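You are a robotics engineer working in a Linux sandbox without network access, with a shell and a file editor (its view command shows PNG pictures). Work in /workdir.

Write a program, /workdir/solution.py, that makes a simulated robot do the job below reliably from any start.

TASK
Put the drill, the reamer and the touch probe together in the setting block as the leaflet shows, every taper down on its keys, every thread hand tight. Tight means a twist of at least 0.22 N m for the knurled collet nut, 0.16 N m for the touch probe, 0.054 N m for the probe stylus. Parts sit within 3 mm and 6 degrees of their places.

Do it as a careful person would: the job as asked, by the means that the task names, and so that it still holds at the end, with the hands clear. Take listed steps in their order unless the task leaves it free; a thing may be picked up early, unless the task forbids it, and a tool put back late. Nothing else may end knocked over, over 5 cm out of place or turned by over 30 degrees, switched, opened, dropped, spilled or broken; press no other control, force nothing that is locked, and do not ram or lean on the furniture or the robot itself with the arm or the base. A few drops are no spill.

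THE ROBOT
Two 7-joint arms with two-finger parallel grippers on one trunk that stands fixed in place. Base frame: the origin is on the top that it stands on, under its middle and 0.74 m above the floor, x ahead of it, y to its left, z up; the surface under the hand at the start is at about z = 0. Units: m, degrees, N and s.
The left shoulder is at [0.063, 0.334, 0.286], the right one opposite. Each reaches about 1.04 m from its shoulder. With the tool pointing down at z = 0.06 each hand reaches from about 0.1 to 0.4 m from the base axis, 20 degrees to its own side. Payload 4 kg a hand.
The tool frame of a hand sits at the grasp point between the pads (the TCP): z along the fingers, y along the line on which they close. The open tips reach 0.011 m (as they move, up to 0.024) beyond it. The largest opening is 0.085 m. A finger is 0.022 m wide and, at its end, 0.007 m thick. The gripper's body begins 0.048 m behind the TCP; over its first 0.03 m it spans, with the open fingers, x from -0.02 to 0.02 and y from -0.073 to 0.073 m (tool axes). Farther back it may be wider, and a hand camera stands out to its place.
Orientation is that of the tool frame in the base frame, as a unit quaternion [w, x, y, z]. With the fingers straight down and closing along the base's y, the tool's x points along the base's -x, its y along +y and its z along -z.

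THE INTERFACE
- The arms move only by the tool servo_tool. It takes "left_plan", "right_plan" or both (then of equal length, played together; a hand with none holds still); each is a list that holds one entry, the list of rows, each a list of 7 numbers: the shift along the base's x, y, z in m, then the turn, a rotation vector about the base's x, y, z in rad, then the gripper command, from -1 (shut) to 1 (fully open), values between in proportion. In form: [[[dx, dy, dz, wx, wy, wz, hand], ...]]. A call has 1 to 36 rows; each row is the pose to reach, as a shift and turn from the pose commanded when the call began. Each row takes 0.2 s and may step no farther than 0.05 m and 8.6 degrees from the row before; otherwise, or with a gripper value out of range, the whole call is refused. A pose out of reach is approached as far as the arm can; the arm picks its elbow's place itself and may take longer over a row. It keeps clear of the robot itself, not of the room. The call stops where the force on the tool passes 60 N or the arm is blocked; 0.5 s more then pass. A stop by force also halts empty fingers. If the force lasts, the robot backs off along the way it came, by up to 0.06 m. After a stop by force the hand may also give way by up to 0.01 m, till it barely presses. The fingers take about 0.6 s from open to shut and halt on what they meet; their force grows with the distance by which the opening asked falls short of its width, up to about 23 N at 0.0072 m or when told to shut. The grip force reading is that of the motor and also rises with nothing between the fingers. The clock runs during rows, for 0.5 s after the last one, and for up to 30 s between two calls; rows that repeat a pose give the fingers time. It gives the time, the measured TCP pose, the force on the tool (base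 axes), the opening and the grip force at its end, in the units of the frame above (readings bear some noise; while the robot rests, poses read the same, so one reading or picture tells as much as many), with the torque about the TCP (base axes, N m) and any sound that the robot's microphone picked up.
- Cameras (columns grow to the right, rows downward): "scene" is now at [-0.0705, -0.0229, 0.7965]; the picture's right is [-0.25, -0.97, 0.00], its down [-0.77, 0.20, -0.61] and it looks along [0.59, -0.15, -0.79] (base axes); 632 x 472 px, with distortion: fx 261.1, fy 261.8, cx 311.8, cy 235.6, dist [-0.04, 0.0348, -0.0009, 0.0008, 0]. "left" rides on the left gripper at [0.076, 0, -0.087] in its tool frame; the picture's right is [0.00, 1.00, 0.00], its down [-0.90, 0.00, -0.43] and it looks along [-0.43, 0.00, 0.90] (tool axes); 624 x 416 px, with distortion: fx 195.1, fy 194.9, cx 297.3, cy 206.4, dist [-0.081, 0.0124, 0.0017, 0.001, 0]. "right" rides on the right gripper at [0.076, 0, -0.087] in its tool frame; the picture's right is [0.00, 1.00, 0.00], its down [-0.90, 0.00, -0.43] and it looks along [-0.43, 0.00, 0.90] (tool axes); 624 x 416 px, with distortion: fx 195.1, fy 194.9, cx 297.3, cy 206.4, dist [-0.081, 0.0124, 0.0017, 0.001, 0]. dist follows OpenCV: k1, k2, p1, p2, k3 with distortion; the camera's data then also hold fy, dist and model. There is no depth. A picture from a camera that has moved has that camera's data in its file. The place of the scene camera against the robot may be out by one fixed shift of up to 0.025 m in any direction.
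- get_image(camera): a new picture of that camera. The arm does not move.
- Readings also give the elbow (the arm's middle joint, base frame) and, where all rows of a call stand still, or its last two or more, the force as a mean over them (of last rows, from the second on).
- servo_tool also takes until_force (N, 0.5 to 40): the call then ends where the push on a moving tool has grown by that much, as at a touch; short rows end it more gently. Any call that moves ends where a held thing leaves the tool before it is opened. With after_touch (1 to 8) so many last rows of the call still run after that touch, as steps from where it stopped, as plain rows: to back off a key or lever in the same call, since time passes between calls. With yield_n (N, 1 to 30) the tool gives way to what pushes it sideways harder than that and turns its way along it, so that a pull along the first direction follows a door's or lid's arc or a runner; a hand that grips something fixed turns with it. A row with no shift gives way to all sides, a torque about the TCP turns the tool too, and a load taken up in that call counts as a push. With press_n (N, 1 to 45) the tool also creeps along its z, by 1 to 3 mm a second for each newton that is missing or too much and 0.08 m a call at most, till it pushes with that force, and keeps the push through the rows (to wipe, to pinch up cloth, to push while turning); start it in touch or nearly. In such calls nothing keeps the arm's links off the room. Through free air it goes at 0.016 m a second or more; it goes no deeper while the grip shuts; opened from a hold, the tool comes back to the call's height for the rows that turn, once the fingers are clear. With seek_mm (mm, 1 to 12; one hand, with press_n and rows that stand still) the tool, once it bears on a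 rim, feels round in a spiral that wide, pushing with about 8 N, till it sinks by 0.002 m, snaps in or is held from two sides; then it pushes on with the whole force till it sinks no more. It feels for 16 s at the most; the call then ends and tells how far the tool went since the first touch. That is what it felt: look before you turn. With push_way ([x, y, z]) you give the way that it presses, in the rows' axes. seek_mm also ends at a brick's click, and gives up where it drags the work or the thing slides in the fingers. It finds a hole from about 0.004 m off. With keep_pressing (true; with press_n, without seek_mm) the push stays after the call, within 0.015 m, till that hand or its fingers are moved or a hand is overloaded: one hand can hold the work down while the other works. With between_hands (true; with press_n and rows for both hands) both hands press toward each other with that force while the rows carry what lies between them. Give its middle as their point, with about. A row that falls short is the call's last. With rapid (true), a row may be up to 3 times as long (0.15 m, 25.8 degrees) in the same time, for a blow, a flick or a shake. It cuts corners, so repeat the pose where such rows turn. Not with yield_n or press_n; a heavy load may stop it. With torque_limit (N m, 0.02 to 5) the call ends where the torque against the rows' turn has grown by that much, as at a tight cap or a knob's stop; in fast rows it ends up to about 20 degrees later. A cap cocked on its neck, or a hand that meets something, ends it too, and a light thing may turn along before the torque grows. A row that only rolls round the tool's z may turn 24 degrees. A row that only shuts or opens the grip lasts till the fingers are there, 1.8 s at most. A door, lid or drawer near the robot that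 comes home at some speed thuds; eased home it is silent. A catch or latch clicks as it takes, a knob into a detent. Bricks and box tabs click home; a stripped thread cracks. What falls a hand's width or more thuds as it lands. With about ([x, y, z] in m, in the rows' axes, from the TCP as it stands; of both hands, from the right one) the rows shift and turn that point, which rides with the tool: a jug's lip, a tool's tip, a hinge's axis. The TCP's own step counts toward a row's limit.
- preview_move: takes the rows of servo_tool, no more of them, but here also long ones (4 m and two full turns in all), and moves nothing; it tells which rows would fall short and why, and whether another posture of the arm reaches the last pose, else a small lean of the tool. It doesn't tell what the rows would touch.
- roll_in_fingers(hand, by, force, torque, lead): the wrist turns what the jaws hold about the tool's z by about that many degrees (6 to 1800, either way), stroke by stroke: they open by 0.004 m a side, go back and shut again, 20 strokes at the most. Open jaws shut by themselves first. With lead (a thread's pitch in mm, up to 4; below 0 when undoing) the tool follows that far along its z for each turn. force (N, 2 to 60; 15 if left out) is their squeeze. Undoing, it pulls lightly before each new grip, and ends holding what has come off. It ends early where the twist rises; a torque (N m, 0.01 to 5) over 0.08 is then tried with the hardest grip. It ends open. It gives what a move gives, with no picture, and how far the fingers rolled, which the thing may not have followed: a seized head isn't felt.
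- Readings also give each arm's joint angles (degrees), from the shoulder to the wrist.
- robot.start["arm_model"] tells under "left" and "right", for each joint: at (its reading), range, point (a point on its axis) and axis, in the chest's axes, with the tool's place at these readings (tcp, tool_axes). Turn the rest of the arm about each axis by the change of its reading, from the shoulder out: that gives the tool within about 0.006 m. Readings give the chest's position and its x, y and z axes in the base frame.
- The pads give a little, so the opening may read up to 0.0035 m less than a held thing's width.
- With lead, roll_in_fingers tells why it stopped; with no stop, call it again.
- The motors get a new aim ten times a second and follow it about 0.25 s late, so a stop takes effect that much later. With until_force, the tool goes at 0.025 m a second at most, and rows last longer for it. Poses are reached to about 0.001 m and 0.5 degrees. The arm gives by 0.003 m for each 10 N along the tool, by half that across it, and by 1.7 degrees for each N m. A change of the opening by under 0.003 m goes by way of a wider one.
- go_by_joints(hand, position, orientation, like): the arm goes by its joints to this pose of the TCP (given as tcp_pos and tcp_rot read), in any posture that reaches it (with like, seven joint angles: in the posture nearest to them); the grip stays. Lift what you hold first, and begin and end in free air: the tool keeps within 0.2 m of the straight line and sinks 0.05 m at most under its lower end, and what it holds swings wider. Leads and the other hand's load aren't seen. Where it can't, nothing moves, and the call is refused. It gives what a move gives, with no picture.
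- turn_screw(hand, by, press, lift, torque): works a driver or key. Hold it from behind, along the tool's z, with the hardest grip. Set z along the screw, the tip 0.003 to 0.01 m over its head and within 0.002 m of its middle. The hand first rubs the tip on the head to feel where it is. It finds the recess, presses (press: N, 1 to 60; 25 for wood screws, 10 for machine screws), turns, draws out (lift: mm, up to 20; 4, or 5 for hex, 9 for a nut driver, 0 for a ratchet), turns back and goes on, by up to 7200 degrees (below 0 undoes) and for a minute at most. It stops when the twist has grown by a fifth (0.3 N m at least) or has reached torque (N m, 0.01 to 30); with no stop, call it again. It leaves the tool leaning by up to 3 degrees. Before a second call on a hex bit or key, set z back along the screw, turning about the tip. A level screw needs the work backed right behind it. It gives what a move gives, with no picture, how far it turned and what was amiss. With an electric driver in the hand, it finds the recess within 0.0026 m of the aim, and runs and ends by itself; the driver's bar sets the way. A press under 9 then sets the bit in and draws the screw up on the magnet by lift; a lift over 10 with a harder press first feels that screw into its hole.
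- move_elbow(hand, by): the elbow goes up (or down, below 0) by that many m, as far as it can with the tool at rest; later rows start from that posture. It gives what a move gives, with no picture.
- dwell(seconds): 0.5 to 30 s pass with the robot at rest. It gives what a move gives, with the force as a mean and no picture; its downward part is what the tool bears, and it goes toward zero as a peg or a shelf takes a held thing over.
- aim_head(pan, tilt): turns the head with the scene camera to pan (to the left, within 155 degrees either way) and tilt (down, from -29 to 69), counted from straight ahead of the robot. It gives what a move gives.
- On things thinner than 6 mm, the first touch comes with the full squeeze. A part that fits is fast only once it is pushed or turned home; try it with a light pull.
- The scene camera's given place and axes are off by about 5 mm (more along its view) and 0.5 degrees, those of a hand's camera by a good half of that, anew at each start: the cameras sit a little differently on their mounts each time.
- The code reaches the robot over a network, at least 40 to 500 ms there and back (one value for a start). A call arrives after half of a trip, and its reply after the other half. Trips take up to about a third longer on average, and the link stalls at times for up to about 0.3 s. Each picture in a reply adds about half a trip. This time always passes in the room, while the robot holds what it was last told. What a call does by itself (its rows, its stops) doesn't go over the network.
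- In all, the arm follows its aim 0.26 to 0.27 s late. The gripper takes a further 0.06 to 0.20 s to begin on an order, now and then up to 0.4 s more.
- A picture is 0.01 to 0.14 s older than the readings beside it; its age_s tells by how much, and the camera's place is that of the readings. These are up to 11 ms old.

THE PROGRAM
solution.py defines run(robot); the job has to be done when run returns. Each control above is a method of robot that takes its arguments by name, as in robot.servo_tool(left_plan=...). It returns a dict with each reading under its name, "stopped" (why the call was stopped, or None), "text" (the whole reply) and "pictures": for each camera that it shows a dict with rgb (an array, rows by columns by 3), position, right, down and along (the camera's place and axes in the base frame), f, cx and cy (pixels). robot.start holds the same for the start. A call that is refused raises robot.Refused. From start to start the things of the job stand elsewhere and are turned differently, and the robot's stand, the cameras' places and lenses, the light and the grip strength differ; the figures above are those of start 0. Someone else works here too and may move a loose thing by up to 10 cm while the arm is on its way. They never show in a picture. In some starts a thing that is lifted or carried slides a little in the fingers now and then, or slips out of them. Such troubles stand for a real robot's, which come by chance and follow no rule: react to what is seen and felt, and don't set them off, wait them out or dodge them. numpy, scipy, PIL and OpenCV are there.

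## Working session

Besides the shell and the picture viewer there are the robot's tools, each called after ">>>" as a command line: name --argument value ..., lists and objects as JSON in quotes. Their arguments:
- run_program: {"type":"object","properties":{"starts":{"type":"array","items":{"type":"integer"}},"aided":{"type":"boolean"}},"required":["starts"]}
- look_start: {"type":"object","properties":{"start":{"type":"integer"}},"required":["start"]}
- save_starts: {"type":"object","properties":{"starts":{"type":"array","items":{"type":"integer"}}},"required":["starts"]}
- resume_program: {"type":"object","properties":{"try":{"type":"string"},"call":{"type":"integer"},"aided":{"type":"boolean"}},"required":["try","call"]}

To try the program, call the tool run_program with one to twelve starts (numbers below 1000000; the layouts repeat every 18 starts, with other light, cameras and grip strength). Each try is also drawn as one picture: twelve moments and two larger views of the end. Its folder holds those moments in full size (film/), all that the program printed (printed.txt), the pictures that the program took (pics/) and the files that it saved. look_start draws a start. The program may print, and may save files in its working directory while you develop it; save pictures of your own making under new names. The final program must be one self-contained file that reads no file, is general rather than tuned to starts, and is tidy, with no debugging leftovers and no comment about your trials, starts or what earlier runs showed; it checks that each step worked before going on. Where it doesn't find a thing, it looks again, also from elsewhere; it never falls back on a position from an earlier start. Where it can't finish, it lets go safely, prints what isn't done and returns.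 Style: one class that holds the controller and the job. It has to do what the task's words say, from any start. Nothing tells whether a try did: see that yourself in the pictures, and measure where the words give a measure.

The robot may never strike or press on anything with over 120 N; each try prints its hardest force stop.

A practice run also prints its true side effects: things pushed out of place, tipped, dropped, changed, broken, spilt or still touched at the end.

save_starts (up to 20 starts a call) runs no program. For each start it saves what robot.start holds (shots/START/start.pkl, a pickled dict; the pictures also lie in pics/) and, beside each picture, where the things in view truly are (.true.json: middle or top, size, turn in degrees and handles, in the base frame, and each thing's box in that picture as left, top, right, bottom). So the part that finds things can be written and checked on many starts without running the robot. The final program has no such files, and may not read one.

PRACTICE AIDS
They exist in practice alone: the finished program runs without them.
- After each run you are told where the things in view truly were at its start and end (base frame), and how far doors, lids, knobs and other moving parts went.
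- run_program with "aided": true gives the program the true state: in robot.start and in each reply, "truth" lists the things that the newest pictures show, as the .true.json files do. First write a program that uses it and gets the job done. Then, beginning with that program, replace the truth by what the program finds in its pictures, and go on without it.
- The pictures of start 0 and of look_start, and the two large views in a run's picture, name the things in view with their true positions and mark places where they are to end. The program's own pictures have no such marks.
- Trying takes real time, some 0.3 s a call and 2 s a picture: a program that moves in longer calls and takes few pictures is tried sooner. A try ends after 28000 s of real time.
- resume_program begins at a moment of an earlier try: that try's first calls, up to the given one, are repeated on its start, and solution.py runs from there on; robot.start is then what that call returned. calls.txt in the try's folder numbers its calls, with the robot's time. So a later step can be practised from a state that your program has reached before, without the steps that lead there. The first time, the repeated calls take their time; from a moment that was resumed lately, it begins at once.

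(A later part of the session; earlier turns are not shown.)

```bash
cd /workdir/dev; cat g_job.py
```

```text
    # ------------------------------------------------------------ planning how to hold a part

    def plan_pick(self, hand, part, grip, move=LIFT * UP, spin_room=0):
        """The best way for a hand to come to a part with a grip, and to move it or else to twist it."""
        pos, rot = tool_poses(grip, part.pos, part.axis)
        others = self.things([part])
        shut = placed(hand_spheres(grip.width), pos, rot)
        keep = ((shut[..., 2] - shut[..., 3]).min(-1) > 0.0008) & (clearance(shut, others) > 0.0003)
        pos, rot, best = pos[keep], rot[keep], None
        for margin, price in ((0.02, 0), (0.012, 0.8), (0.007, 2)) if keep.any() else ():
            opening = grip.width + margin
            gap = clearance(placed(hand_spheres(opening), pos, rot), others)
            costs = price + 2 * ramp(gap, 0.01, 0) + 8 * np.abs(rot[:, 2, 1])
            chains = []
            for p, r in zip(pos, rot):
                way = [p - back * r[:, 2] for back in (HOVER, 0.04, 0.025, 0.012, 0)]
                turns = [turn(UP, -angle) @ r for angle in range(20, spin_room + 1, 20)]
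                way += [p] * len(turns) or [p + share * move for share in (0.12, 0.3, 0.5, 0.75, 1)]
                chains.append((np.array(way), np.array([r] * (len(way) - len(turns)) + turns)))
            found = self.choose(hand, chains, costs, others, 0.0005, opening=opening, load=np.zeros((0, 4)), alone=True)
            if found and (best is None or found.cost < best.cost):
                best = Thing(**vars(found), part=part, hand=hand, grip=grip, opening=opening, rot=rot[found.index], move=move)
            if best and gap[best.index] > 0.008:
                break
        return best

    def plan_put(self, hand, part, grip, targets, start=None):
        """The best way to bring a part to one of some targets (position, axis, rise over it) and to draw back."""
        chains, goals = [], []
        for target in targets:
            for p, r in zip(*tool_poses(grip, *target[:2], 15 if len(targets) < 3 else 45)):
                way = [p + rise * UP for rise in np.linspace(target[2], 0, 5)] + [p - back * r[:, 2] for back in (0.03, HOVER)]
                chains.append((np.array(way), np.array([r] * 7)))
                goals.append((target, r))
        best = self.choose(hand, chains, [3 * abs(r[2, 1]) for _, r in goals], self.things([part]), 0.001, start,
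                           opening=grip.width + RELEASE, load=np.zeros((0, 4)), alone=True)
        return best and Thing(**vars(best), target=goals[best.index][0], rot=goals[best.index][1])

    def plan(self, part, targets, hold, hands, move=LIFT * UP):
        """The best hand, grip and way to make a move with a part and to take it on to one of some targets, or None."""
        best = None
        for grip, hand in product(grips_of(part.kind), hands):
            price = grip.cost + 1.2 * (hand != self.active)
            if grip.hold > hold or (best and price + 0.5 + best.total / 5 > best.total):
                continue
            pick = self.plan_pick(hand, part, grip, move)
            if pick and not (best and price + pick.cost > best.total):
                put = self.plan_put(hand, part, grip, targets, pick.last) if targets else Thing(cost=0)
                if put and not (best and price + pick.cost + put.cost > best.total):
                    best = Thing(**vars(pick), total=price + pick.cost + put.cost, targets=targets)
        return best

    def seat_target(self, kind, socket):
        seat = SEATS[kind]
        return [(self.socket(socket, seat.entered - 0.003), UP, seat.clear - seat.entered + 0.025)]

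    def free_targets(self, part, standing):
        """Poses for a part on a clear piece of the bench near the block."""
        grid = ground_grid(self.work, self.places["block"][1], 0.45, 0.27, 0.03).reshape(-1, 3)
        gap = clearance(np.c_[grid + 0.01 * UP, np.zeros(len(grid))][:, None], self.things() + self.trunk + self.feet(0.15), 0.11)
        spots = peaks(grid, 8 * gap - norm(grid - self.work) + self.random.uniform(0, 0.1, len(grid)) - 9 * (gap < 0.075), 0.08, 4)
        axes = [UP] if standing else [heading(angle) for angle in self.random.uniform(0, 60) + np.arange(0, 360, 60)]
        return [(spot + (sags(part.kind, axis).max() + 0.002) * UP - middle_of(part.kind) * axis, axis, LIFT)
                for spot in spots for axis in axes]

    def plan_seat(self, part, socket, hands=HANDS):
        """A way to take a part straight to its socket."""
        return self.plan(part, self.seat_target(part.kind, socket), FIRM, hands)

    def plan_aside(self, part, hands=HANDS):
        """A way to set a part down where it is easier to get at: on its foot if it can stand, else on its side."""
        for standing in (True, False)[90 not in RESTS[part.kind]:]:
            plan = self.plan(part, self.free_targets(part, standing), WEAK, hands)
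            if plan:
                return plan
        return None

    def plan_pull(self, part, hands=HANDS):
        """A way to pull a part along the bench, out of a place where it cannot be lifted."""
        moves = np.array([length * heading(angle) for length in (0.04, 0.07, 0.1) for angle in range(0, 360, 10)])
        body = part_spheres(part.kind, part.pos + 0.002 * UP, part.axis)
        way = placed(body, np.linspace(0 * moves, moves, 12), np.eye(3))
        gap = clearance(way, self.things([part]) + self.trunk + self.walls + self.feet(0.06), 0.07)
        gain = 30 * (gap[-1] - gap[0]) + 0.5 * np.abs(unit(moves) @ part.axis) - 9 * (gap.min(0) < min(gap[0, 0], 0) - 0.002)
        for move in peaks(moves[gain > 0], gain[gain > 0], 0.029, 5):
            plan = self.plan(part, [], SLIGHT, hands, move)
            if plan:
                return plan
        return None

    def plan_room(self, part):
        """A way to move another part, if that is what keeps the hand from this one."""
        others = [other for other in self.loose() if other is not part and self.shape(other) == other.kind]
        for other in sorted(others, key=lambda other: norm(other.pos - part.pos))[:3]:
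            pos, other.pos = other.pos, None
            helps = self.plan(part, [], WEAK, HANDS)
            other.pos = pos
            for planner in (self.plan_aside, self.plan_pull) if helps else ():
                plan = planner(other)
                if plan:
                    return plan, partial(planner, other)
        return None, None

    # ------------------------------------------------------------ handling a part

    def approach(self, hand, pos, rot, back, **options):
        """Comes to a pose from the side of back in shortening steps, which leaves the joints' friction little effect."""
        for left in (0.012, 0.005, 0):
            reply = self.line(hand, pos + left * back, rot, rest=int(left < 0.01), **options)
            if reply["stopped"]:
                return norm(self.pose(hand)[0] - pos)
        return 0

    def carry_pose(self, hand):
        pos, rot = self.pose(hand)
        grip = self.held[hand].grip
        return pos + rot @ grip.pos, rot @ grip.axis

    def holds_well(self, hand):
        return abs(self.gap(hand) - self.held[hand].grip.width + 0.0005) < 0.0035

    def check_hold(self, hand):
        if not self.holds_well(hand):
            raise Setback(f"the {self.held[hand].kind} is not in the fingers as it should be")

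    def take(self, plan, views=()):
        """Goes over a part, makes sure that it is still there, and grips it."""
        part, hand, grip = plan.part, plan.hand, plan.grip
        self.use(hand)
        self.fingers(hand, plan.opening)
        self.travel(hand, plan.first)
        if views:
            view = self.snap(hand)
            pos, axis, score = self.refit(part, [*views, view])
            fresh = judge(self.shape(part), [view], pos, axis, 0.01)
            print("   hover", round(score, 2), round(fresh, 2), round(in_sight(self.shape(part), view, pos, axis), 2), (pos - part.pos) * 1000, self.miss(part, pos, axis))  # DEBUG
            if norm(pos - part.pos) > 0.004 or (fresh < 0.4 * score and in_sight(self.shape(part), view, pos, axis) > 0.3):
                raise Setback(f"the {part.kind} has moved")
            part.pos, part.axis = pos, axis
        rot = swing(plan.rot @ grip.axis, part.axis) @ plan.rot
        if self.approach(hand, part.pos - rot @ grip.pos, rot, -rot[:, 2], until_force=8) > 0.003:
            raise Setback(f"the hand met something on its way to the {part.kind}")
        self.fingers(hand, 0)
        pos, rot = self.pose(hand)
        point, axis = (part.pos + grip.height * part.axis - pos) @ rot * (1, 0, 1), unit(part.axis @ rot * (1, 0, 1))
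        part.grip, part.misses = Thing(**{**vars(grip), "pos": point - grip.height * axis, "axis": axis}), 0
        self.held[hand] = part
        if not self.holds_well(hand):
            self.release(hand)
            raise Setback(f"the fingers missed the {part.kind}")
        self.inspect_grip(hand)  # DEBUG

    def lift(self, hand):
        part = self.held[hand]
        part.socket, part.tight, part.twists = None, False, 0
        self.unhindered(hand, self.shift(hand, 0.03 * UP, step=0.005, until_force=25))
        self.unhindered(hand, self.shift(hand, (LIFT - 0.03) * UP, step=0.015))

    def pull(self, hand, move):
        self.shift(hand, 0.002 * UP)
        self.shift(hand, move, step=0.004, until_force=10)
        self.shift(hand, -0.002 * UP)
        self.release(hand)

    def inspect_grip(self, hand):
        """Looks at how the part sits in the fingers, for it may have slid."""
        part, view = self.held[hand], self.snap(hand)
        (tcp, rot), (pos, axis) = self.pose(hand), self.carry_pose(hand)
        print("   in hand", part.kind, part.grip.tilt, round(part.grip.cost, 1), "believed", self.miss(part, pos, axis, rot))  # DEBUG

    def bring(self, hand, targets):
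        """Carries the held part over the best of some targets; returns that target and the tool's axes there."""
        part = self.held[hand]
        put = self.plan_put(hand, part, part.grip, targets)
        if put is None:
            part.misses += 2
            raise Setback(f"the {part.kind} cannot be brought to its place as it is held")
        self.travel(hand, put.first)
        self.inspect_grip(hand)
        return put.target, swing(put.rot @ part.grip.axis, put.target[1]) @ put.rot

    def release(self, hand):
        """Lets go of the part where it is and draws the hand back."""
        part = self.held[hand]
        part.pos, part.axis = self.carry_pose(hand)
        if part.socket is not None:
            part.pos, part.axis = self.socket(part.socket, part.pos[2]), UP
        elif abs(part.axis[2]) > 0.985:
            part.axis = np.sign(part.axis[2]) * UP
        self.fingers(hand, max(part.grip.width, self.gap(hand)) + RELEASE)
        self.held[hand] = None
        self.shift(hand, -self.pose(hand)[1][:, 2] * (HOVER if part.grip.tilt else LIFT), step=0.015)

    def set_down(self, hand, targets=None):
        """Puts the held part on a clear piece of the bench."""
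        part = self.held[hand]
        for standing in (True, False)[90 not in RESTS[part.kind]:] if targets is None else ():
            targets = self.free_targets(part, standing)
            if self.plan_put(hand, part, part.grip, targets):
                break
        (pos, _, _), rot = self.bring(hand, targets)
        pos = pos - rot @ part.grip.pos
        if not self.line(hand, pos + 0.015 * UP, rot, until_force=3)["stopped"]:
            self.line(hand, pos - 0.006 * UP, rot, step=0.002, until_force=3)
        if self.gap(hand) < 0.0015:
            raise Setback(f"the {part.kind} has slipped out")
        self.release(hand)

    def press(self, hand, **options):
        self.play(hand, [(np.zeros(3), np.zeros(3))] * 8, press_n=7, push_way=[0, 0, -1], **options)

    def insert(self, hand, socket):
        """Lowers the held part into or onto its place by feel; tells whether it is surely in."""
        def height():
            if self.gap(hand) < 0.0015:
                raise Setback(f"the {part.kind} has slipped out")
            print("   foot", self.carry_pose(hand)[0] - self.socket(socket, 0))  # DEBUG
            return self.carry_pose(hand)[0][2]

        part = self.held[hand]
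        seat = SEATS[part.kind]
        rot = self.bring(hand, self.seat_target(part.kind, socket))[1]
        base = self.socket(socket, 0) - rot @ part.grip.pos
        touched = self.approach(hand, base + seat.clear * UP, rot, UP, until_force=5)
        if not touched and seat.clear - seat.entered > 0.05:
            touched = self.line(hand, base + (seat.entered + 0.022) * UP, rot, step=0.005, rest=1, until_force=5)["stopped"]
        if not touched:
            self.line(hand, base + (seat.home - 0.003) * UP, rot, step=0.0025, until_force=4)
        if height() > min(seat.entered, seat.home + 0.008):
            self.press(hand)
        if height() > seat.entered:
            self.press(hand, seek_mm=4 + 3 * part.misses)
        if height() > seat.entered + SLIDE:
            part.misses += 1
            self.shift(hand, max(0.02, seat.clear + 0.02 - height()) * UP, step=0.01)
            raise Setback(f"the {part.kind} does not go in")
        part.socket = socket
        return height() < seat.entered

    def twist(self, hand):
        """Turns a holder till it has dropped over its keys and they stop it, or a thread till it is tight."""
        part = self.held[hand]
        part.twists += 1
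        if part.kind in HOLDERS:
            reply = self.shift(hand, np.zeros(3), -np.radians(180) * UP, press_n=6, torque_limit=0.15)
            part.tight = "torque" in (reply["stopped"] or "")
            return
        pitch, torque = THREADS[part.kind]
        for _ in range(2):
            reply = self.call("roll_in_fingers", hand=hand, by=900, lead=pitch, torque=torque)
            self.opening[hand] = self.gap(hand)
            part.tight = "torque asked" in (reply["stopped"] or "")
            if reply["stopped"]:
                break

    def unscrew(self, hand):
        for _ in range(2):
            if self.call("roll_in_fingers", hand=hand, by=-900, lead=-THREADS[self.held[hand].kind][0])["stopped"]:
                break
        self.fingers(hand, 0)

    # ------------------------------------------------------------ the job

    def pick_up(self, plan, replan):
        """Looks at a part closely, plans anew and grips it; returns the plan, or None if things have changed."""
        self.use(plan.hand)
        views = self.observe(plan.hand, plan.part)
        plan = views and (replan([plan.hand]) or replan())
        if plan:
            print("   plan", plan.part.kind, plan.hand, plan.grip.tilt, plan.grip.height, round(plan.grip.cost, 1), round(plan.opening, 3), round(plan.total, 1), replan.func.__name__)  # DEBUG
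            self.take(plan, views)
        return plan or None

    def move_aside(self, plan, replan):
        plan = self.pick_up(plan, replan)
        if plan and plan.targets:
            self.lift(plan.hand)
            self.set_down(plan.hand, plan.targets)
        elif plan:
            self.pull(plan.hand, plan.move)

    def fetch(self, items):
        """Lifts a part for one of some empty places; where none can be taken as it lies, it makes one easier to get at."""
        for part in self.parts:
            if part.pos is None:
                self.hunt(part, [socket for kind, socket in items if kind == part.kind])
                if part.socket is not None:
                    return
        choices = [(part, socket) for kind, socket in items for part in self.loose() if part.kind == kind]
        if not choices:
            raise Setback(f"the {items[0][0]} was not found")
        for kind, socket in items:
            plans = [plan for part, place in choices if place == socket and (plan := self.plan_seat(part, socket))]
            if plans:
                plan = min(plans, key=lambda plan: plan.total)
                plan = self.pick_up(plan, partial(self.plan_seat, plan.part, socket))
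                if plan:
                    self.lift(plan.hand)
                return
        parts = [part for part in self.loose() if any(part is choice for choice, _ in choices)]
        for planner, part in product((self.plan_aside, self.plan_pull), parts):
            plan = planner(part)
            if plan:
                return self.move_aside(plan, partial(planner, part))
        for part in parts:
            plan, replan = self.plan_room(part)
            if plan:
                return self.move_aside(plan, replan)
        for part in parts:
            self.observe(self.active, part)
        raise Setback(f"the {parts[0].kind} cannot be gripped where it is")

    def deliver(self, hand, items):
        """Puts the held part in an empty place of its kind, or back on the bench if it is not held well for that."""
        part = self.held[hand]
        sockets = [socket for kind, socket in items if kind == part.kind and part.grip.hold == FIRM
                   and self.plan_put(hand, part, part.grip, self.seat_target(kind, socket))]
        if not sockets or part.misses > 1 or not self.holds_well(hand):
            return self.set_down(hand)
        if self.insert(hand, sockets[0]) and part.grip.tilt == 0 and part.kind in (*HOLDERS, *THREADS):
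            self.twist(hand)
        self.release(hand)

    def regrip(self, part):
        """Grips a part on its socket from above."""
        grip = next(grip for grip in grips_of(part.kind) if grip.tilt == 0)
        for hand in (self.active, OTHER[self.active]):
            plan = self.plan_pick(hand, part, grip, spin_room=180 if part.kind in HOLDERS else 20)
            if plan:
                return self.take(plan)
        raise Setback(f"the {part.kind} cannot be reached on its socket")

    def finish(self, part):
        """Measures a part on its socket; if it is not home and tight, twists it on or takes it out again."""
        seat, turned = SEATS[part.kind], part.kind in (*HOLDERS, *THREADS)
        self.measure(self.active, part)
        part.done = part.pos is not None and part.pos[2] < seat.home + 0.003 and (part.tight or not turned)
        if part.done or part.pos is None:
            return
        jammed = part.twists > 2 or (part.tight and part.kind in THREADS)
        self.regrip(part)
        if turned and part.pos[2] < seat.entered + 0.001 and not jammed:
            self.twist(self.active)
            self.release(self.active)
        else:
            if part.twists and part.kind in THREADS:
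                self.unscrew(self.active)
            self.lift(self.active)

    def advance(self, step):
        """Does what is next for a step of the leaflet."""
        placed_parts = [part for part in self.parts if (part.kind, part.socket) in step]
        empty = [item for item in step if item not in [(part.kind, part.socket) for part in placed_parts]]
        unfinished = [part for part in placed_parts if not part.done]
        if self.held[self.active]:
            self.deliver(self.active, empty)
        elif unfinished:
            self.finish(unfinished[0])
        else:
            self.fetch(empty)

    def recover(self):
        """After a setback: sees what the hand still holds, and gets it clear of the things round it."""
        hand = self.active
        part, (pos, rot) = self.held[hand], self.pose(hand)
        if part and part.socket is not None:
            self.release(hand)
        elif part and self.shift(hand, np.zeros(3), rest=1)[hand + "_opening"] < 0.0015:
            self.held[hand] = None
            self.lose(part, pos)
        if self.room(hand, self.joints(hand), self.things()) < 0.012:
            self.shift(hand, 0.05 * (UP if self.held[hand] else -rot[:, 2]), step=0.01, until_force=15)

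    def persist(self, action, finished, passes):
        """Repeats an action till its end is reached, through setbacks."""
        trouble = "it does not come home"
        for _ in range(passes):
            try:
                print("==", self.state["t"], sum(p.done for p in self.parts))  # DEBUG
                action()
            except (Setback, self.robot.Refused) as setback:
                trouble = setback
                print("SETBACK", setback)  # DEBUG
                self.recover()
            if finished():
                return
        raise Setback(trouble)

    def open_items(self, step):
        return [item for item in step if item not in [(part.kind, part.socket) for part in self.parts if part.done]]

    def work_through(self):
        self.persist(self.explore, lambda: self.loose(), 3)
        for step in STEPS:
            self.persist(partial(self.advance, step), lambda: not self.open_items(step), 12 + 8 * len(step))
        self.park(self.active)
```

```bash
cd /workdir/dev; cat f_sight.py
```

```text
    def use(self, hand):
        """Makes room for one hand to work."""
        self.park(OTHER[hand])
        self.active = hand

    # ------------------------------------------------------------ taking pictures

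    def view_of(self, camera, picture):
        view = make_view(picture)
        view.camera = camera
        mount(view, self.mounts[camera])
        robot = self.trunk[:3]
        for hand in HANDS:
            solids = self.arm_solids(hand)
            robot = robot + (solids[:3] + gripper_solids(*self.pose(hand), self.gap(hand)) if hand == camera else solids)
        view.hidden = cover(view, robot)
        paint(view, self.work, self.things(["unknown"]))
        return view

    def snap(self, camera):
        return self.view_of(camera, self.call("get_image", camera=camera)["pictures"][camera])

    def look(self, hand, point, distance, slant, others=(), without=()):
        """Takes a picture of a point, at a slant and from another side than other views; a list of it, or empty."""
        rot = np.array([turn(UP, azimuth) @ turn(Y, tilt) @ DOWN @ turn(UP, roll) for tilt in (0, 20, 35, 50)
                        for azimuth in range(0, 360, 30) for roll in ((0, 90, 180, 270) if tilt else (0,))])
        rays = rot @ unit(np.array([-0.15, 0, 1]))
        beams = point - rays[:, None] * np.linspace(0.02, distance, 16)[:, None]
        gap = clearance(np.pad(beams, ((0, 0), (0, 0), (0, 1))), self.things(without) + self.trunk)
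        cost = 5 * ramp(gap, 0.02, 0) + np.abs(angle_between(rays, -UP) - slant) / 15
        for view in others:
            cost += 3 * ramp(angle_between(rays, point - view.eye), 50, 10) + (1 + rot[:, :, 1] @ view.axes[0]) / 2
        for far in (distance, 1.5 * distance):
            chains = [(p[None], r[None]) for p, r in zip(point - far * rays - rot @ CAMERA, rot)]
            best = self.choose(hand, chains, cost, self.things(), 0.015)
            if best:
                self.travel(hand, best.first)
                return [self.snap(hand)]
        return []

    def survey(self, hand, grid, need, count, height):
        """Takes the pictures from a height that show most of the places in need of it; lessens that need."""
        views = []
        spots = ground_grid(self.work, self.places["block"][1], 0.6, 0.4, 0.1).reshape(-1, 3) + height * UP
        rot = np.array([turn(UP, yaw) @ DOWN for yaw in range(0, 360, 45)] * len(spots))
        eyes = np.repeat(spots, 8, 0)
        local = np.einsum("nij,nmi->nmj", rot, grid - eyes[:, None])
        ahead, aside = -local[..., 0] / local[..., 2], np.abs(local[..., 1]) / local[..., 2]
        shown = ramp(ahead, -0.36, -0.25) * ramp(ahead, 0.65, 0.5) * ramp(aside, 1.35, 0.7)
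        taken = np.zeros(len(eyes))
        for _ in range(count):
            gain = shown @ need
            cost = taken - 8 * gain / max(gain.max(), 1e-6)
            some = np.argsort(cost)[:400]
            chains = [(p[None], r[None]) for p, r in zip(eyes[some] - rot[some] @ CAMERA, rot[some])]
            best = self.choose(hand, chains, cost[some], self.things(), 0.012)
            if best is None:
                break
            self.travel(hand, best.first)
            views.append(self.snap(hand))
            index = some[best.index]
            clear = np.float32((1 - views[-1].hidden) * (1 - cover(views[-1], self.screens(["unknown"]), 0)))
            need *= 1 - 0.6 * shown[index] * seen_at(views[-1], clear, grid + 0.02 * UP)
            taken += 3 * ramp(norm(eyes - eyes[index]), 0.2, 0)
        return views

    # ------------------------------------------------------------ the block and the things round it

    def put(self, name, values):
        """Notes where a fixture stands."""
        pos, rot = at_height(values, 0), spin(UP, values[2])
        self.places[name] = pos, rot
        self.fixtures[name] = fixture_solids(name, pos, rot)
        if name == "block":
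            self.work = pos
            self.walls = [box(pos + (WALL + 0.485) * rot[:, 1], rot, (3, 0.5, 3))]

    def place(self, name):
        pos, rot = self.places[name]
        return np.array([pos[0], pos[1], np.arctan2(rot[1, 0], rot[0, 0])])

    def socket(self, index, height):
        return self.work + SOCKETS[index] * self.places["block"][1][:, 0] + height * UP

    def spot(self, views, colour, height, reach):
        """Places on the bench, and which of them are within a reach of where a colour shows at a height."""
        grid = ground_grid(self.work, np.eye(3), 0.8, 0.8, 0.004)
        seen = np.max([seen_at(view, colour_map(view, colour), grid + height * UP) for view in views], 0)
        return grid[::3, ::3], ndimage.maximum_filter(seen, int(reach / 0.002) | 1)[::3, ::3] > 0.4

    def find_block(self, views):
        """Looks for the block anywhere; its back is where the pegboard shows."""
        unmask(views, [])
        grid, keys = self.spot(views, ORANGE, 0.084, 0.11)
        plate = self.spot(views, TEAL, 0.012, 0.024)[1]
        values, score = max((find_fixture("block", [view], grid[keys & plate], np.radians(np.arange(0, 180, 7.5)))
                             for view in views), key=lambda fit: fit[1])
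        print("block", score)  # DEBUG
        if score < 0.3:
            return False
        pos, rot = at_height(values, 0), spin(UP, values[2])
        wall = ground_grid(pos + 0.25 * UP, rot[:, [0, 2]], 0.5, 0.12, 0.04)
        sides = [sum(seen_at(view, colour_map(view, TEAL), wall + side * WALL * rot[:, 1]).mean() for view in views)
                 for side in (1, -1)]
        if max(sides) < 0.1 + 2 * min(sides):
            return False
        self.put("block", values + (0, 0, np.pi * np.argmax(sides)))
        return True

    def find_fixtures(self, views, reach=None, lead=-1.0):
        """Finds the carrier, the leaflet and the board: anywhere, or near where they were if they fit better by a lead."""
        for name, turns in (("carrier", 90), ("leaflet", 45), ("board", 90)):
            unmask(views, [s for other in self.places if other != name for s in self.fixtures[other][1:]])
            pos, rot = self.places["block"]
            grid, yaw = ground_grid(pos, rot, 0.65, 0.36, 0.018), self.place("block")[2]
            if reach is not None and name in self.places:
                grid, yaw, turns = ground_grid(*self.places[name], reach, reach, 0.018), self.place(name)[2], 30
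            values, score = find_fixture(name, views, grid.reshape(-1, 3), yaw + np.radians(np.arange(-turns, turns, 10)))
            print(name, values, score)  # DEBUG
            before = fixture_score(name, views, self.place(name)[None], 1)[0] if name in self.places else 0
            if score > max(0.42, before + lead):
                self.put(name, values)

    def calibrate(self, views):
        """Finds how the hand cameras really sit on their mounts, from where they show the sockets and the cups."""
        def landmarks(values):
            return [(kind, at_height(place, 0) + spin(UP, place[2]) @ offset)
                    for name, place in zip(names, values[12:].reshape(-1, 3)) for kind, offset in LANDMARKS[name]]

        def misses(values):
            points, out = landmarks(values), [values[:12] / np.tile(np.repeat([0.003, 0.005], 3), 2) * 0.3]
            for view, index, pixel in marks:
                mount(view, values[:12].reshape(2, 6)[HANDS.index(view.camera)])
                out.append(project(view, points[index][1])[0] - pixel)
            return np.concatenate(out + [(values[12:] - start[12:]) * 5])

        names = [name for name in LANDMARKS if name in self.places]
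        values = start = np.concatenate([self.mounts[hand] for hand in HANDS] + [self.place(name) for name in names])
        unmask(views, self.fixtures.get("leaflet", []))
        for spread, levels in ((0.004, (2, 1, 1, 0, 0, 0, 0)), (0.0015, (1, 0, 0, 0, 0, 0))):
            marks = []
            for view, (index, (kind, top)) in product(views, enumerate(landmarks(values))):
                foot, distance = at_height(top, 0), norm(view.eye - top)
                if distance < 0.5 and in_sight(kind, view, foot, UP) > 0.85:
                    foot = fit_part(kind, [view], foot, UP, shifts((X, Y), spread), levels)[0]
                    if judge(kind, [view], foot, UP, 0.01) > 0.12:
                        marks.append((view, index, project(view, at_height(foot, top[2]))[0]))
            values = least_squares(misses, values, loss="soft_l1", f_scale=0.4, x_scale=0.003).x
            print("calibration", len(marks), np.sqrt(np.mean(misses(values) ** 2)), values[:12] * 1000)  # DEBUG
            self.mounts.update(zip(HANDS, values[:12].reshape(2, 6)))
            for view in views:
                mount(view, self.mounts[view.camera])
        if len(marks) < 6:
            raise Setback("the sockets were not seen well enough")
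        for name, place in zip(names, values[12:].reshape(-1, 3)):
            self.put(name, place)

    def explore(self):
        """Finds the block and all things round it, and sets the cameras right."""
        views = [self.snap(camera) for camera in ("scene", *HANDS)]
        for pan in (0, -35, 35, -70, 70, None):
            if self.find_block(views):
                break
            if pan is None:
                raise Setback("the setting block was not found")
            self.call("aim_head", pan=pan, tilt=50)
            views.append(self.snap("scene"))
        pos, rot = self.places["block"]
        self.fixtures["unknown"] = [box(pos + 0.135 * UP, rot, (1.5, 1.5, 0.135))]
        for hand in HANDS:
            self.shift(hand, max(0, 0.33 - self.pose(hand)[0][2]) * UP)
        grid = ground_grid(pos, rot, 0.55, 0.34, 0.05).reshape(-1, 3)
        need = 1 + 2 * ramp(norm(grid - pos), 0.3, 0.1)
        views = [view for view in views if view.camera in HANDS]
        for hand in sorted(HANDS, key=lambda hand: norm(self.pose(hand)[0] - pos)):
            self.use(hand)
            for _ in range(3):
                if len(self.places) < 4:
                    views += self.survey(hand, grid, need, 2, 0.4)
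                    unmask(views, [])
                    near = ground_grid(pos, rot, 0.05, 0.04, 0.01).reshape(-1, 3)
                    self.put("block", find_fixture("block", views, near, self.place("block")[2:])[0])
                    self.find_fixtures(views)
            if "leaflet" in self.places:
                self.fixtures.pop("unknown", None)
                views += self.survey(hand, grid, need, 4, 0.29)
                close = self.look(hand, self.socket(1, 0.08), 0.19, 15, [], ["block"])
                views += close + self.look(hand, self.socket(1, 0.08), 0.19, 15, close, ["block"])
        self.fixtures.pop("unknown", None)
        self.calibrate(views)
        self.find_fixtures(views, 0.036)
        self.find_parts(views, self.work, 0.55, 0.33)

    # ------------------------------------------------------------ finding the parts

    def plates(self):
        return [self.fixtures[name][0] for name in self.places if name != "leaflet"]

    def ground(self, points):
        """The height of the bench or of the plate that lies on it."""
        height = np.zeros(np.shape(points)[:-1])
        for _, centre, rot, half in self.plates():
            height = np.maximum(height, 2 * half[2] * (np.abs((points - centre) @ rot) < half)[..., :2].all(-1))
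        return height

    def resting(self, kind, middles, axes):
        """The height of the middle of a part that rests on the bench or on the plates."""
        steps = section(kind)[0] - middle_of(kind)
        return (self.ground(middles[:, None] + steps[:, None] * axes[:, None]) + sags(kind, axes)).max(-1)

    def screens(self, without=()):
        """What may hide a part: all that stands up from the bench."""
        plates = self.plates()
        return [solid for solid in self.things(without) if not any(solid is plate for plate in plates)]

    def focus(self, views, without=()):
        """Masks all that is known in the views, but for some parts."""
        unmask(views, self.screens(without), self.plates())

    def search(self, kind, views, middle, half_x, half_y):
        """The best poses for a kind of part that is loose in an area, as (score, position, axis)."""
        def polished(pos, axis, levels):
            fit = fit_loose(kind, views, *((pos, axis) if upright(axis) else slide(kind, views, pos, axis)), 0.002, levels)
            return judge(kind, views, *fit) * has_room(kind, *fit, solids), *fit

        large = kind in HOLDERS
        solids, found = self.things() + self.walls + self.trunk[:1], []
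        grid = ground_grid(at_height(middle, 0), self.places["block"][1], half_x, half_y, 0.008 if large else 0.005)
        grid = grid[bustle(views, grid + (self.ground(grid)[..., None] + HULLS[kind][:, 2].max()) * UP) > 0.14]
        grid = grid[clearance(np.c_[grid + 0.028 * UP, np.zeros(len(grid))][:, None], solids) > 0.002]
        for rise in RESTS[kind] if len(grid) else ():
            axes = turn(UP, [0] if abs(rise) == 90 else np.arange(0, 360, 12)) @ turn(Y, -rise) @ X
            axis, middles = np.tile(axes, (len(grid), 1)), np.repeat(grid, len(axes), 0)
            middles[:, 2] = self.resting(kind, middles, axis)
            pos = middles - middle_of(kind) * axis
            scores = merit(part_sums(kind, views, pos, axis, 2 if large else 1, 48), 1, 0.4)
            found += [polished(row[:3], row[3:], (1, 1, 1, 0, 0))
                      for row in peaks(np.c_[pos, axis], scores, (0.02, 0.02, 1, 0.6, 0.6, 1), 5)]
        found.sort(key=lambda fit: -fit[0])
        found += [polished(*fit[1:], (1, 1, 1, 0, 0, 0, 0, 0, 0)) for fit in found[:5]]
        return sorted(found, key=lambda fit: -fit[0])

    def find_tools(self, views):
        """Looks for the missing tools in the holes of the board."""
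        self.focus(views)
        pos, rot = self.places["board"]
        fits = []
        for part, y in product(self.parts, HOLES):
            if part.pos is None and part.kind in HOLE_FLOORS:
                start, shape = pos + y * rot[:, 1] + HOLE_FLOORS[part.kind] * UP, "sunk " + part.kind
                fit = fit_part(shape, views, start, UP, shifts((X, Y), 0.002), (1, 1, 0, 0, 0, 0))[0]
                fits.append((judge(shape, views, fit, UP), part, fit))
        for score, part, fit in sorted(fits, key=lambda fit: -fit[0]):
            print("   hole", part.kind, round(score, 2), fit)  # DEBUG
            if part.pos is None and score > LEAST[part.kind] and has_room(part.kind, fit, UP, self.screens()):
                part.pos, part.axis = fit, UP

    def find_parts(self, views, middle, half_x, half_y):
        """Looks for the missing parts in an area."""
        if "board" in self.places:
            self.find_tools(views)
        for kind in RESTS:
            missing = [part for part in self.parts if part.kind == kind and part.pos is None]
            if missing:
                self.focus(views)
                for score, pos, axis in self.search(kind, views, middle, half_x, half_y):
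                    if missing and score > LEAST[kind] and has_room(kind, pos, axis, self.things()):
                        part = missing.pop()
                        part.pos, part.axis = pos, axis
                        print("   found", kind, round(score, 2), self.miss(part))  # DEBUG

    def lose(self, part, last):
        part.pos, part.last, part.socket, part.tight, part.done, part.twists = None, last, None, False, False, 0

    def loose(self):
        return [part for part in self.parts if part.pos is not None and part.socket is None]

    def sweep(self, middle, half_x, half_y, count, hands, height):
        """Surveys an area, checks the things that should be there and looks for the missing ones."""
        grid, views = ground_grid(at_height(middle, 0), self.places["block"][1], half_x, half_y, 0.05).reshape(-1, 3), []
        need = np.ones(len(grid))
        for hand in hands:
            self.use(hand)
            self.fingers(hand, FULL_OPENING)
            views += self.survey(hand, grid, need, count, height)
        if views:
            self.find_fixtures(views, 0.126, 0.25)
            self.review(views, self.loose())
            self.find_parts(views, middle, half_x, half_y)

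    def hunt(self, part, sockets):
        """Looks for a missing part: round where it last was, on some sockets, then all over the bench with both hands."""
        last, part.last = part.last, None
        if last is not None:
            self.sweep(last, 0.16, 0.16, 4, [self.active], 0.27)
        for half_x, half_y, count in ((0.55, 0.33, 6), (0.8, 0.45, 8)):
            for socket in sockets:
                if part.pos is None:
                    part.socket = socket
                    self.measure(self.active, part)
            if part.pos is None and sockets:
                self.sweep(self.work, half_x, half_y, count, [self.active, OTHER[self.active]], 0.3)
        part.last = None

    def shape(self, part):
        in_board = part.kind in HOLE_FLOORS and upright(part.axis)
        return "sunk " + part.kind if in_board or part.socket is not None else part.kind

    def refit(self, part, views, spread=0.002):
        """The pose of a loose part after some views, and its score there."""
        self.focus(views, [part])
        fit = fit_loose(self.shape(part), views, part.pos, part.axis, spread, (1, 1, 1, 0, 0, 0, 0, 0, 0))
        return *fit, judge(self.shape(part), views, *fit, 0.4)

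    def review(self, views, parts):
        """Counts as missing the parts whose places the views show well, but without them."""
        for part in parts:
            self.focus(views, [part])
            if sum(in_sight(self.shape(part), view, part.pos, part.axis) for view in views if norm(view.eye - part.pos) < 0.4) > 1.4:
                score = self.refit(part, views)[2]
                print("   review", part.kind, round(score, 2))  # DEBUG
                if score < 0.7 * LEAST[part.kind]:
                    self.lose(part, part.pos)

    def observe(self, hand, part):
        """Looks at a loose part from close by and notes its pose; it may have been moved or be lost by then."""
        middle = part.pos + middle_of(part.kind) * part.axis
        distance, views = 0.19 if part.kind in HOLDERS else 0.17, []
        for _ in range(2):
            views += self.look(hand, middle, distance, 30 if part.kind in HOLE_FLOORS else 22, views, [part])
        if not views:
            raise Setback(f"the {hand} camera cannot get near the {part.kind}")
        self.review(views, [other for other in self.loose() if other is not part and norm(other.pos - middle) < 0.15])
        pos, axis, score = self.refit(part, views)
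        if self.shape(part) == part.kind:
            self.lose(part, middle)
            self.focus(views)
            score, pos, axis = max([(judge(part.kind, views, pos, axis), pos, axis)] + self.search(part.kind, views, middle, 0.03, 0.03)[:1],
                                   key=lambda fit: fit[0])
        part.pos, part.axis = pos, axis
        print("   observed", part.kind, round(score, 2), self.miss(part))  # DEBUG
        if score < LEAST[part.kind]:
            self.lose(part, middle)
        if any(other.pos is None for other in self.parts):
            self.find_parts(views, middle, 0.13, 0.13)
        return views if part.pos is not None and norm(part.pos + middle_of(part.kind) * part.axis - middle) < 0.03 else []

    def measure(self, hand, part):
        """Looks at a part on its socket and notes how high it stands there, or that it is missing."""
        seat, shape, views = SEATS[part.kind], self.shape(part), []
        stack = [other for other in self.parts if other.socket == part.socket]
        heights = np.arange(seat.home - 0.003, seat.entered + 0.02, 0.0005)
        poses = np.array([self.socket(part.socket, height) for height in heights])
        for _ in range(3):
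            views += self.look(hand, poses[0] + (SUNK[part.kind] + 0.015) * UP, 0.16, 50, views, stack + ["block"])
            unmask(views, [])
            scores = merit(part_sums(shape, views, poses, np.tile(UP, (len(poses), 1)), 0, 240, (poses[0], UP)), 0.4, 0.25)
            print("   measured", part.kind, round(scores.max(), 2), round(heights[np.argmax(scores)], 4), self.miss(part, poses[np.argmax(scores)]))  # DEBUG
            if len(views) > 1 and scores.max() > 0.7 * LEAST[part.kind]:
                part.pos, part.axis = poses[np.argmax(scores)], UP
                return
        self.lose(part, poses[0])
```

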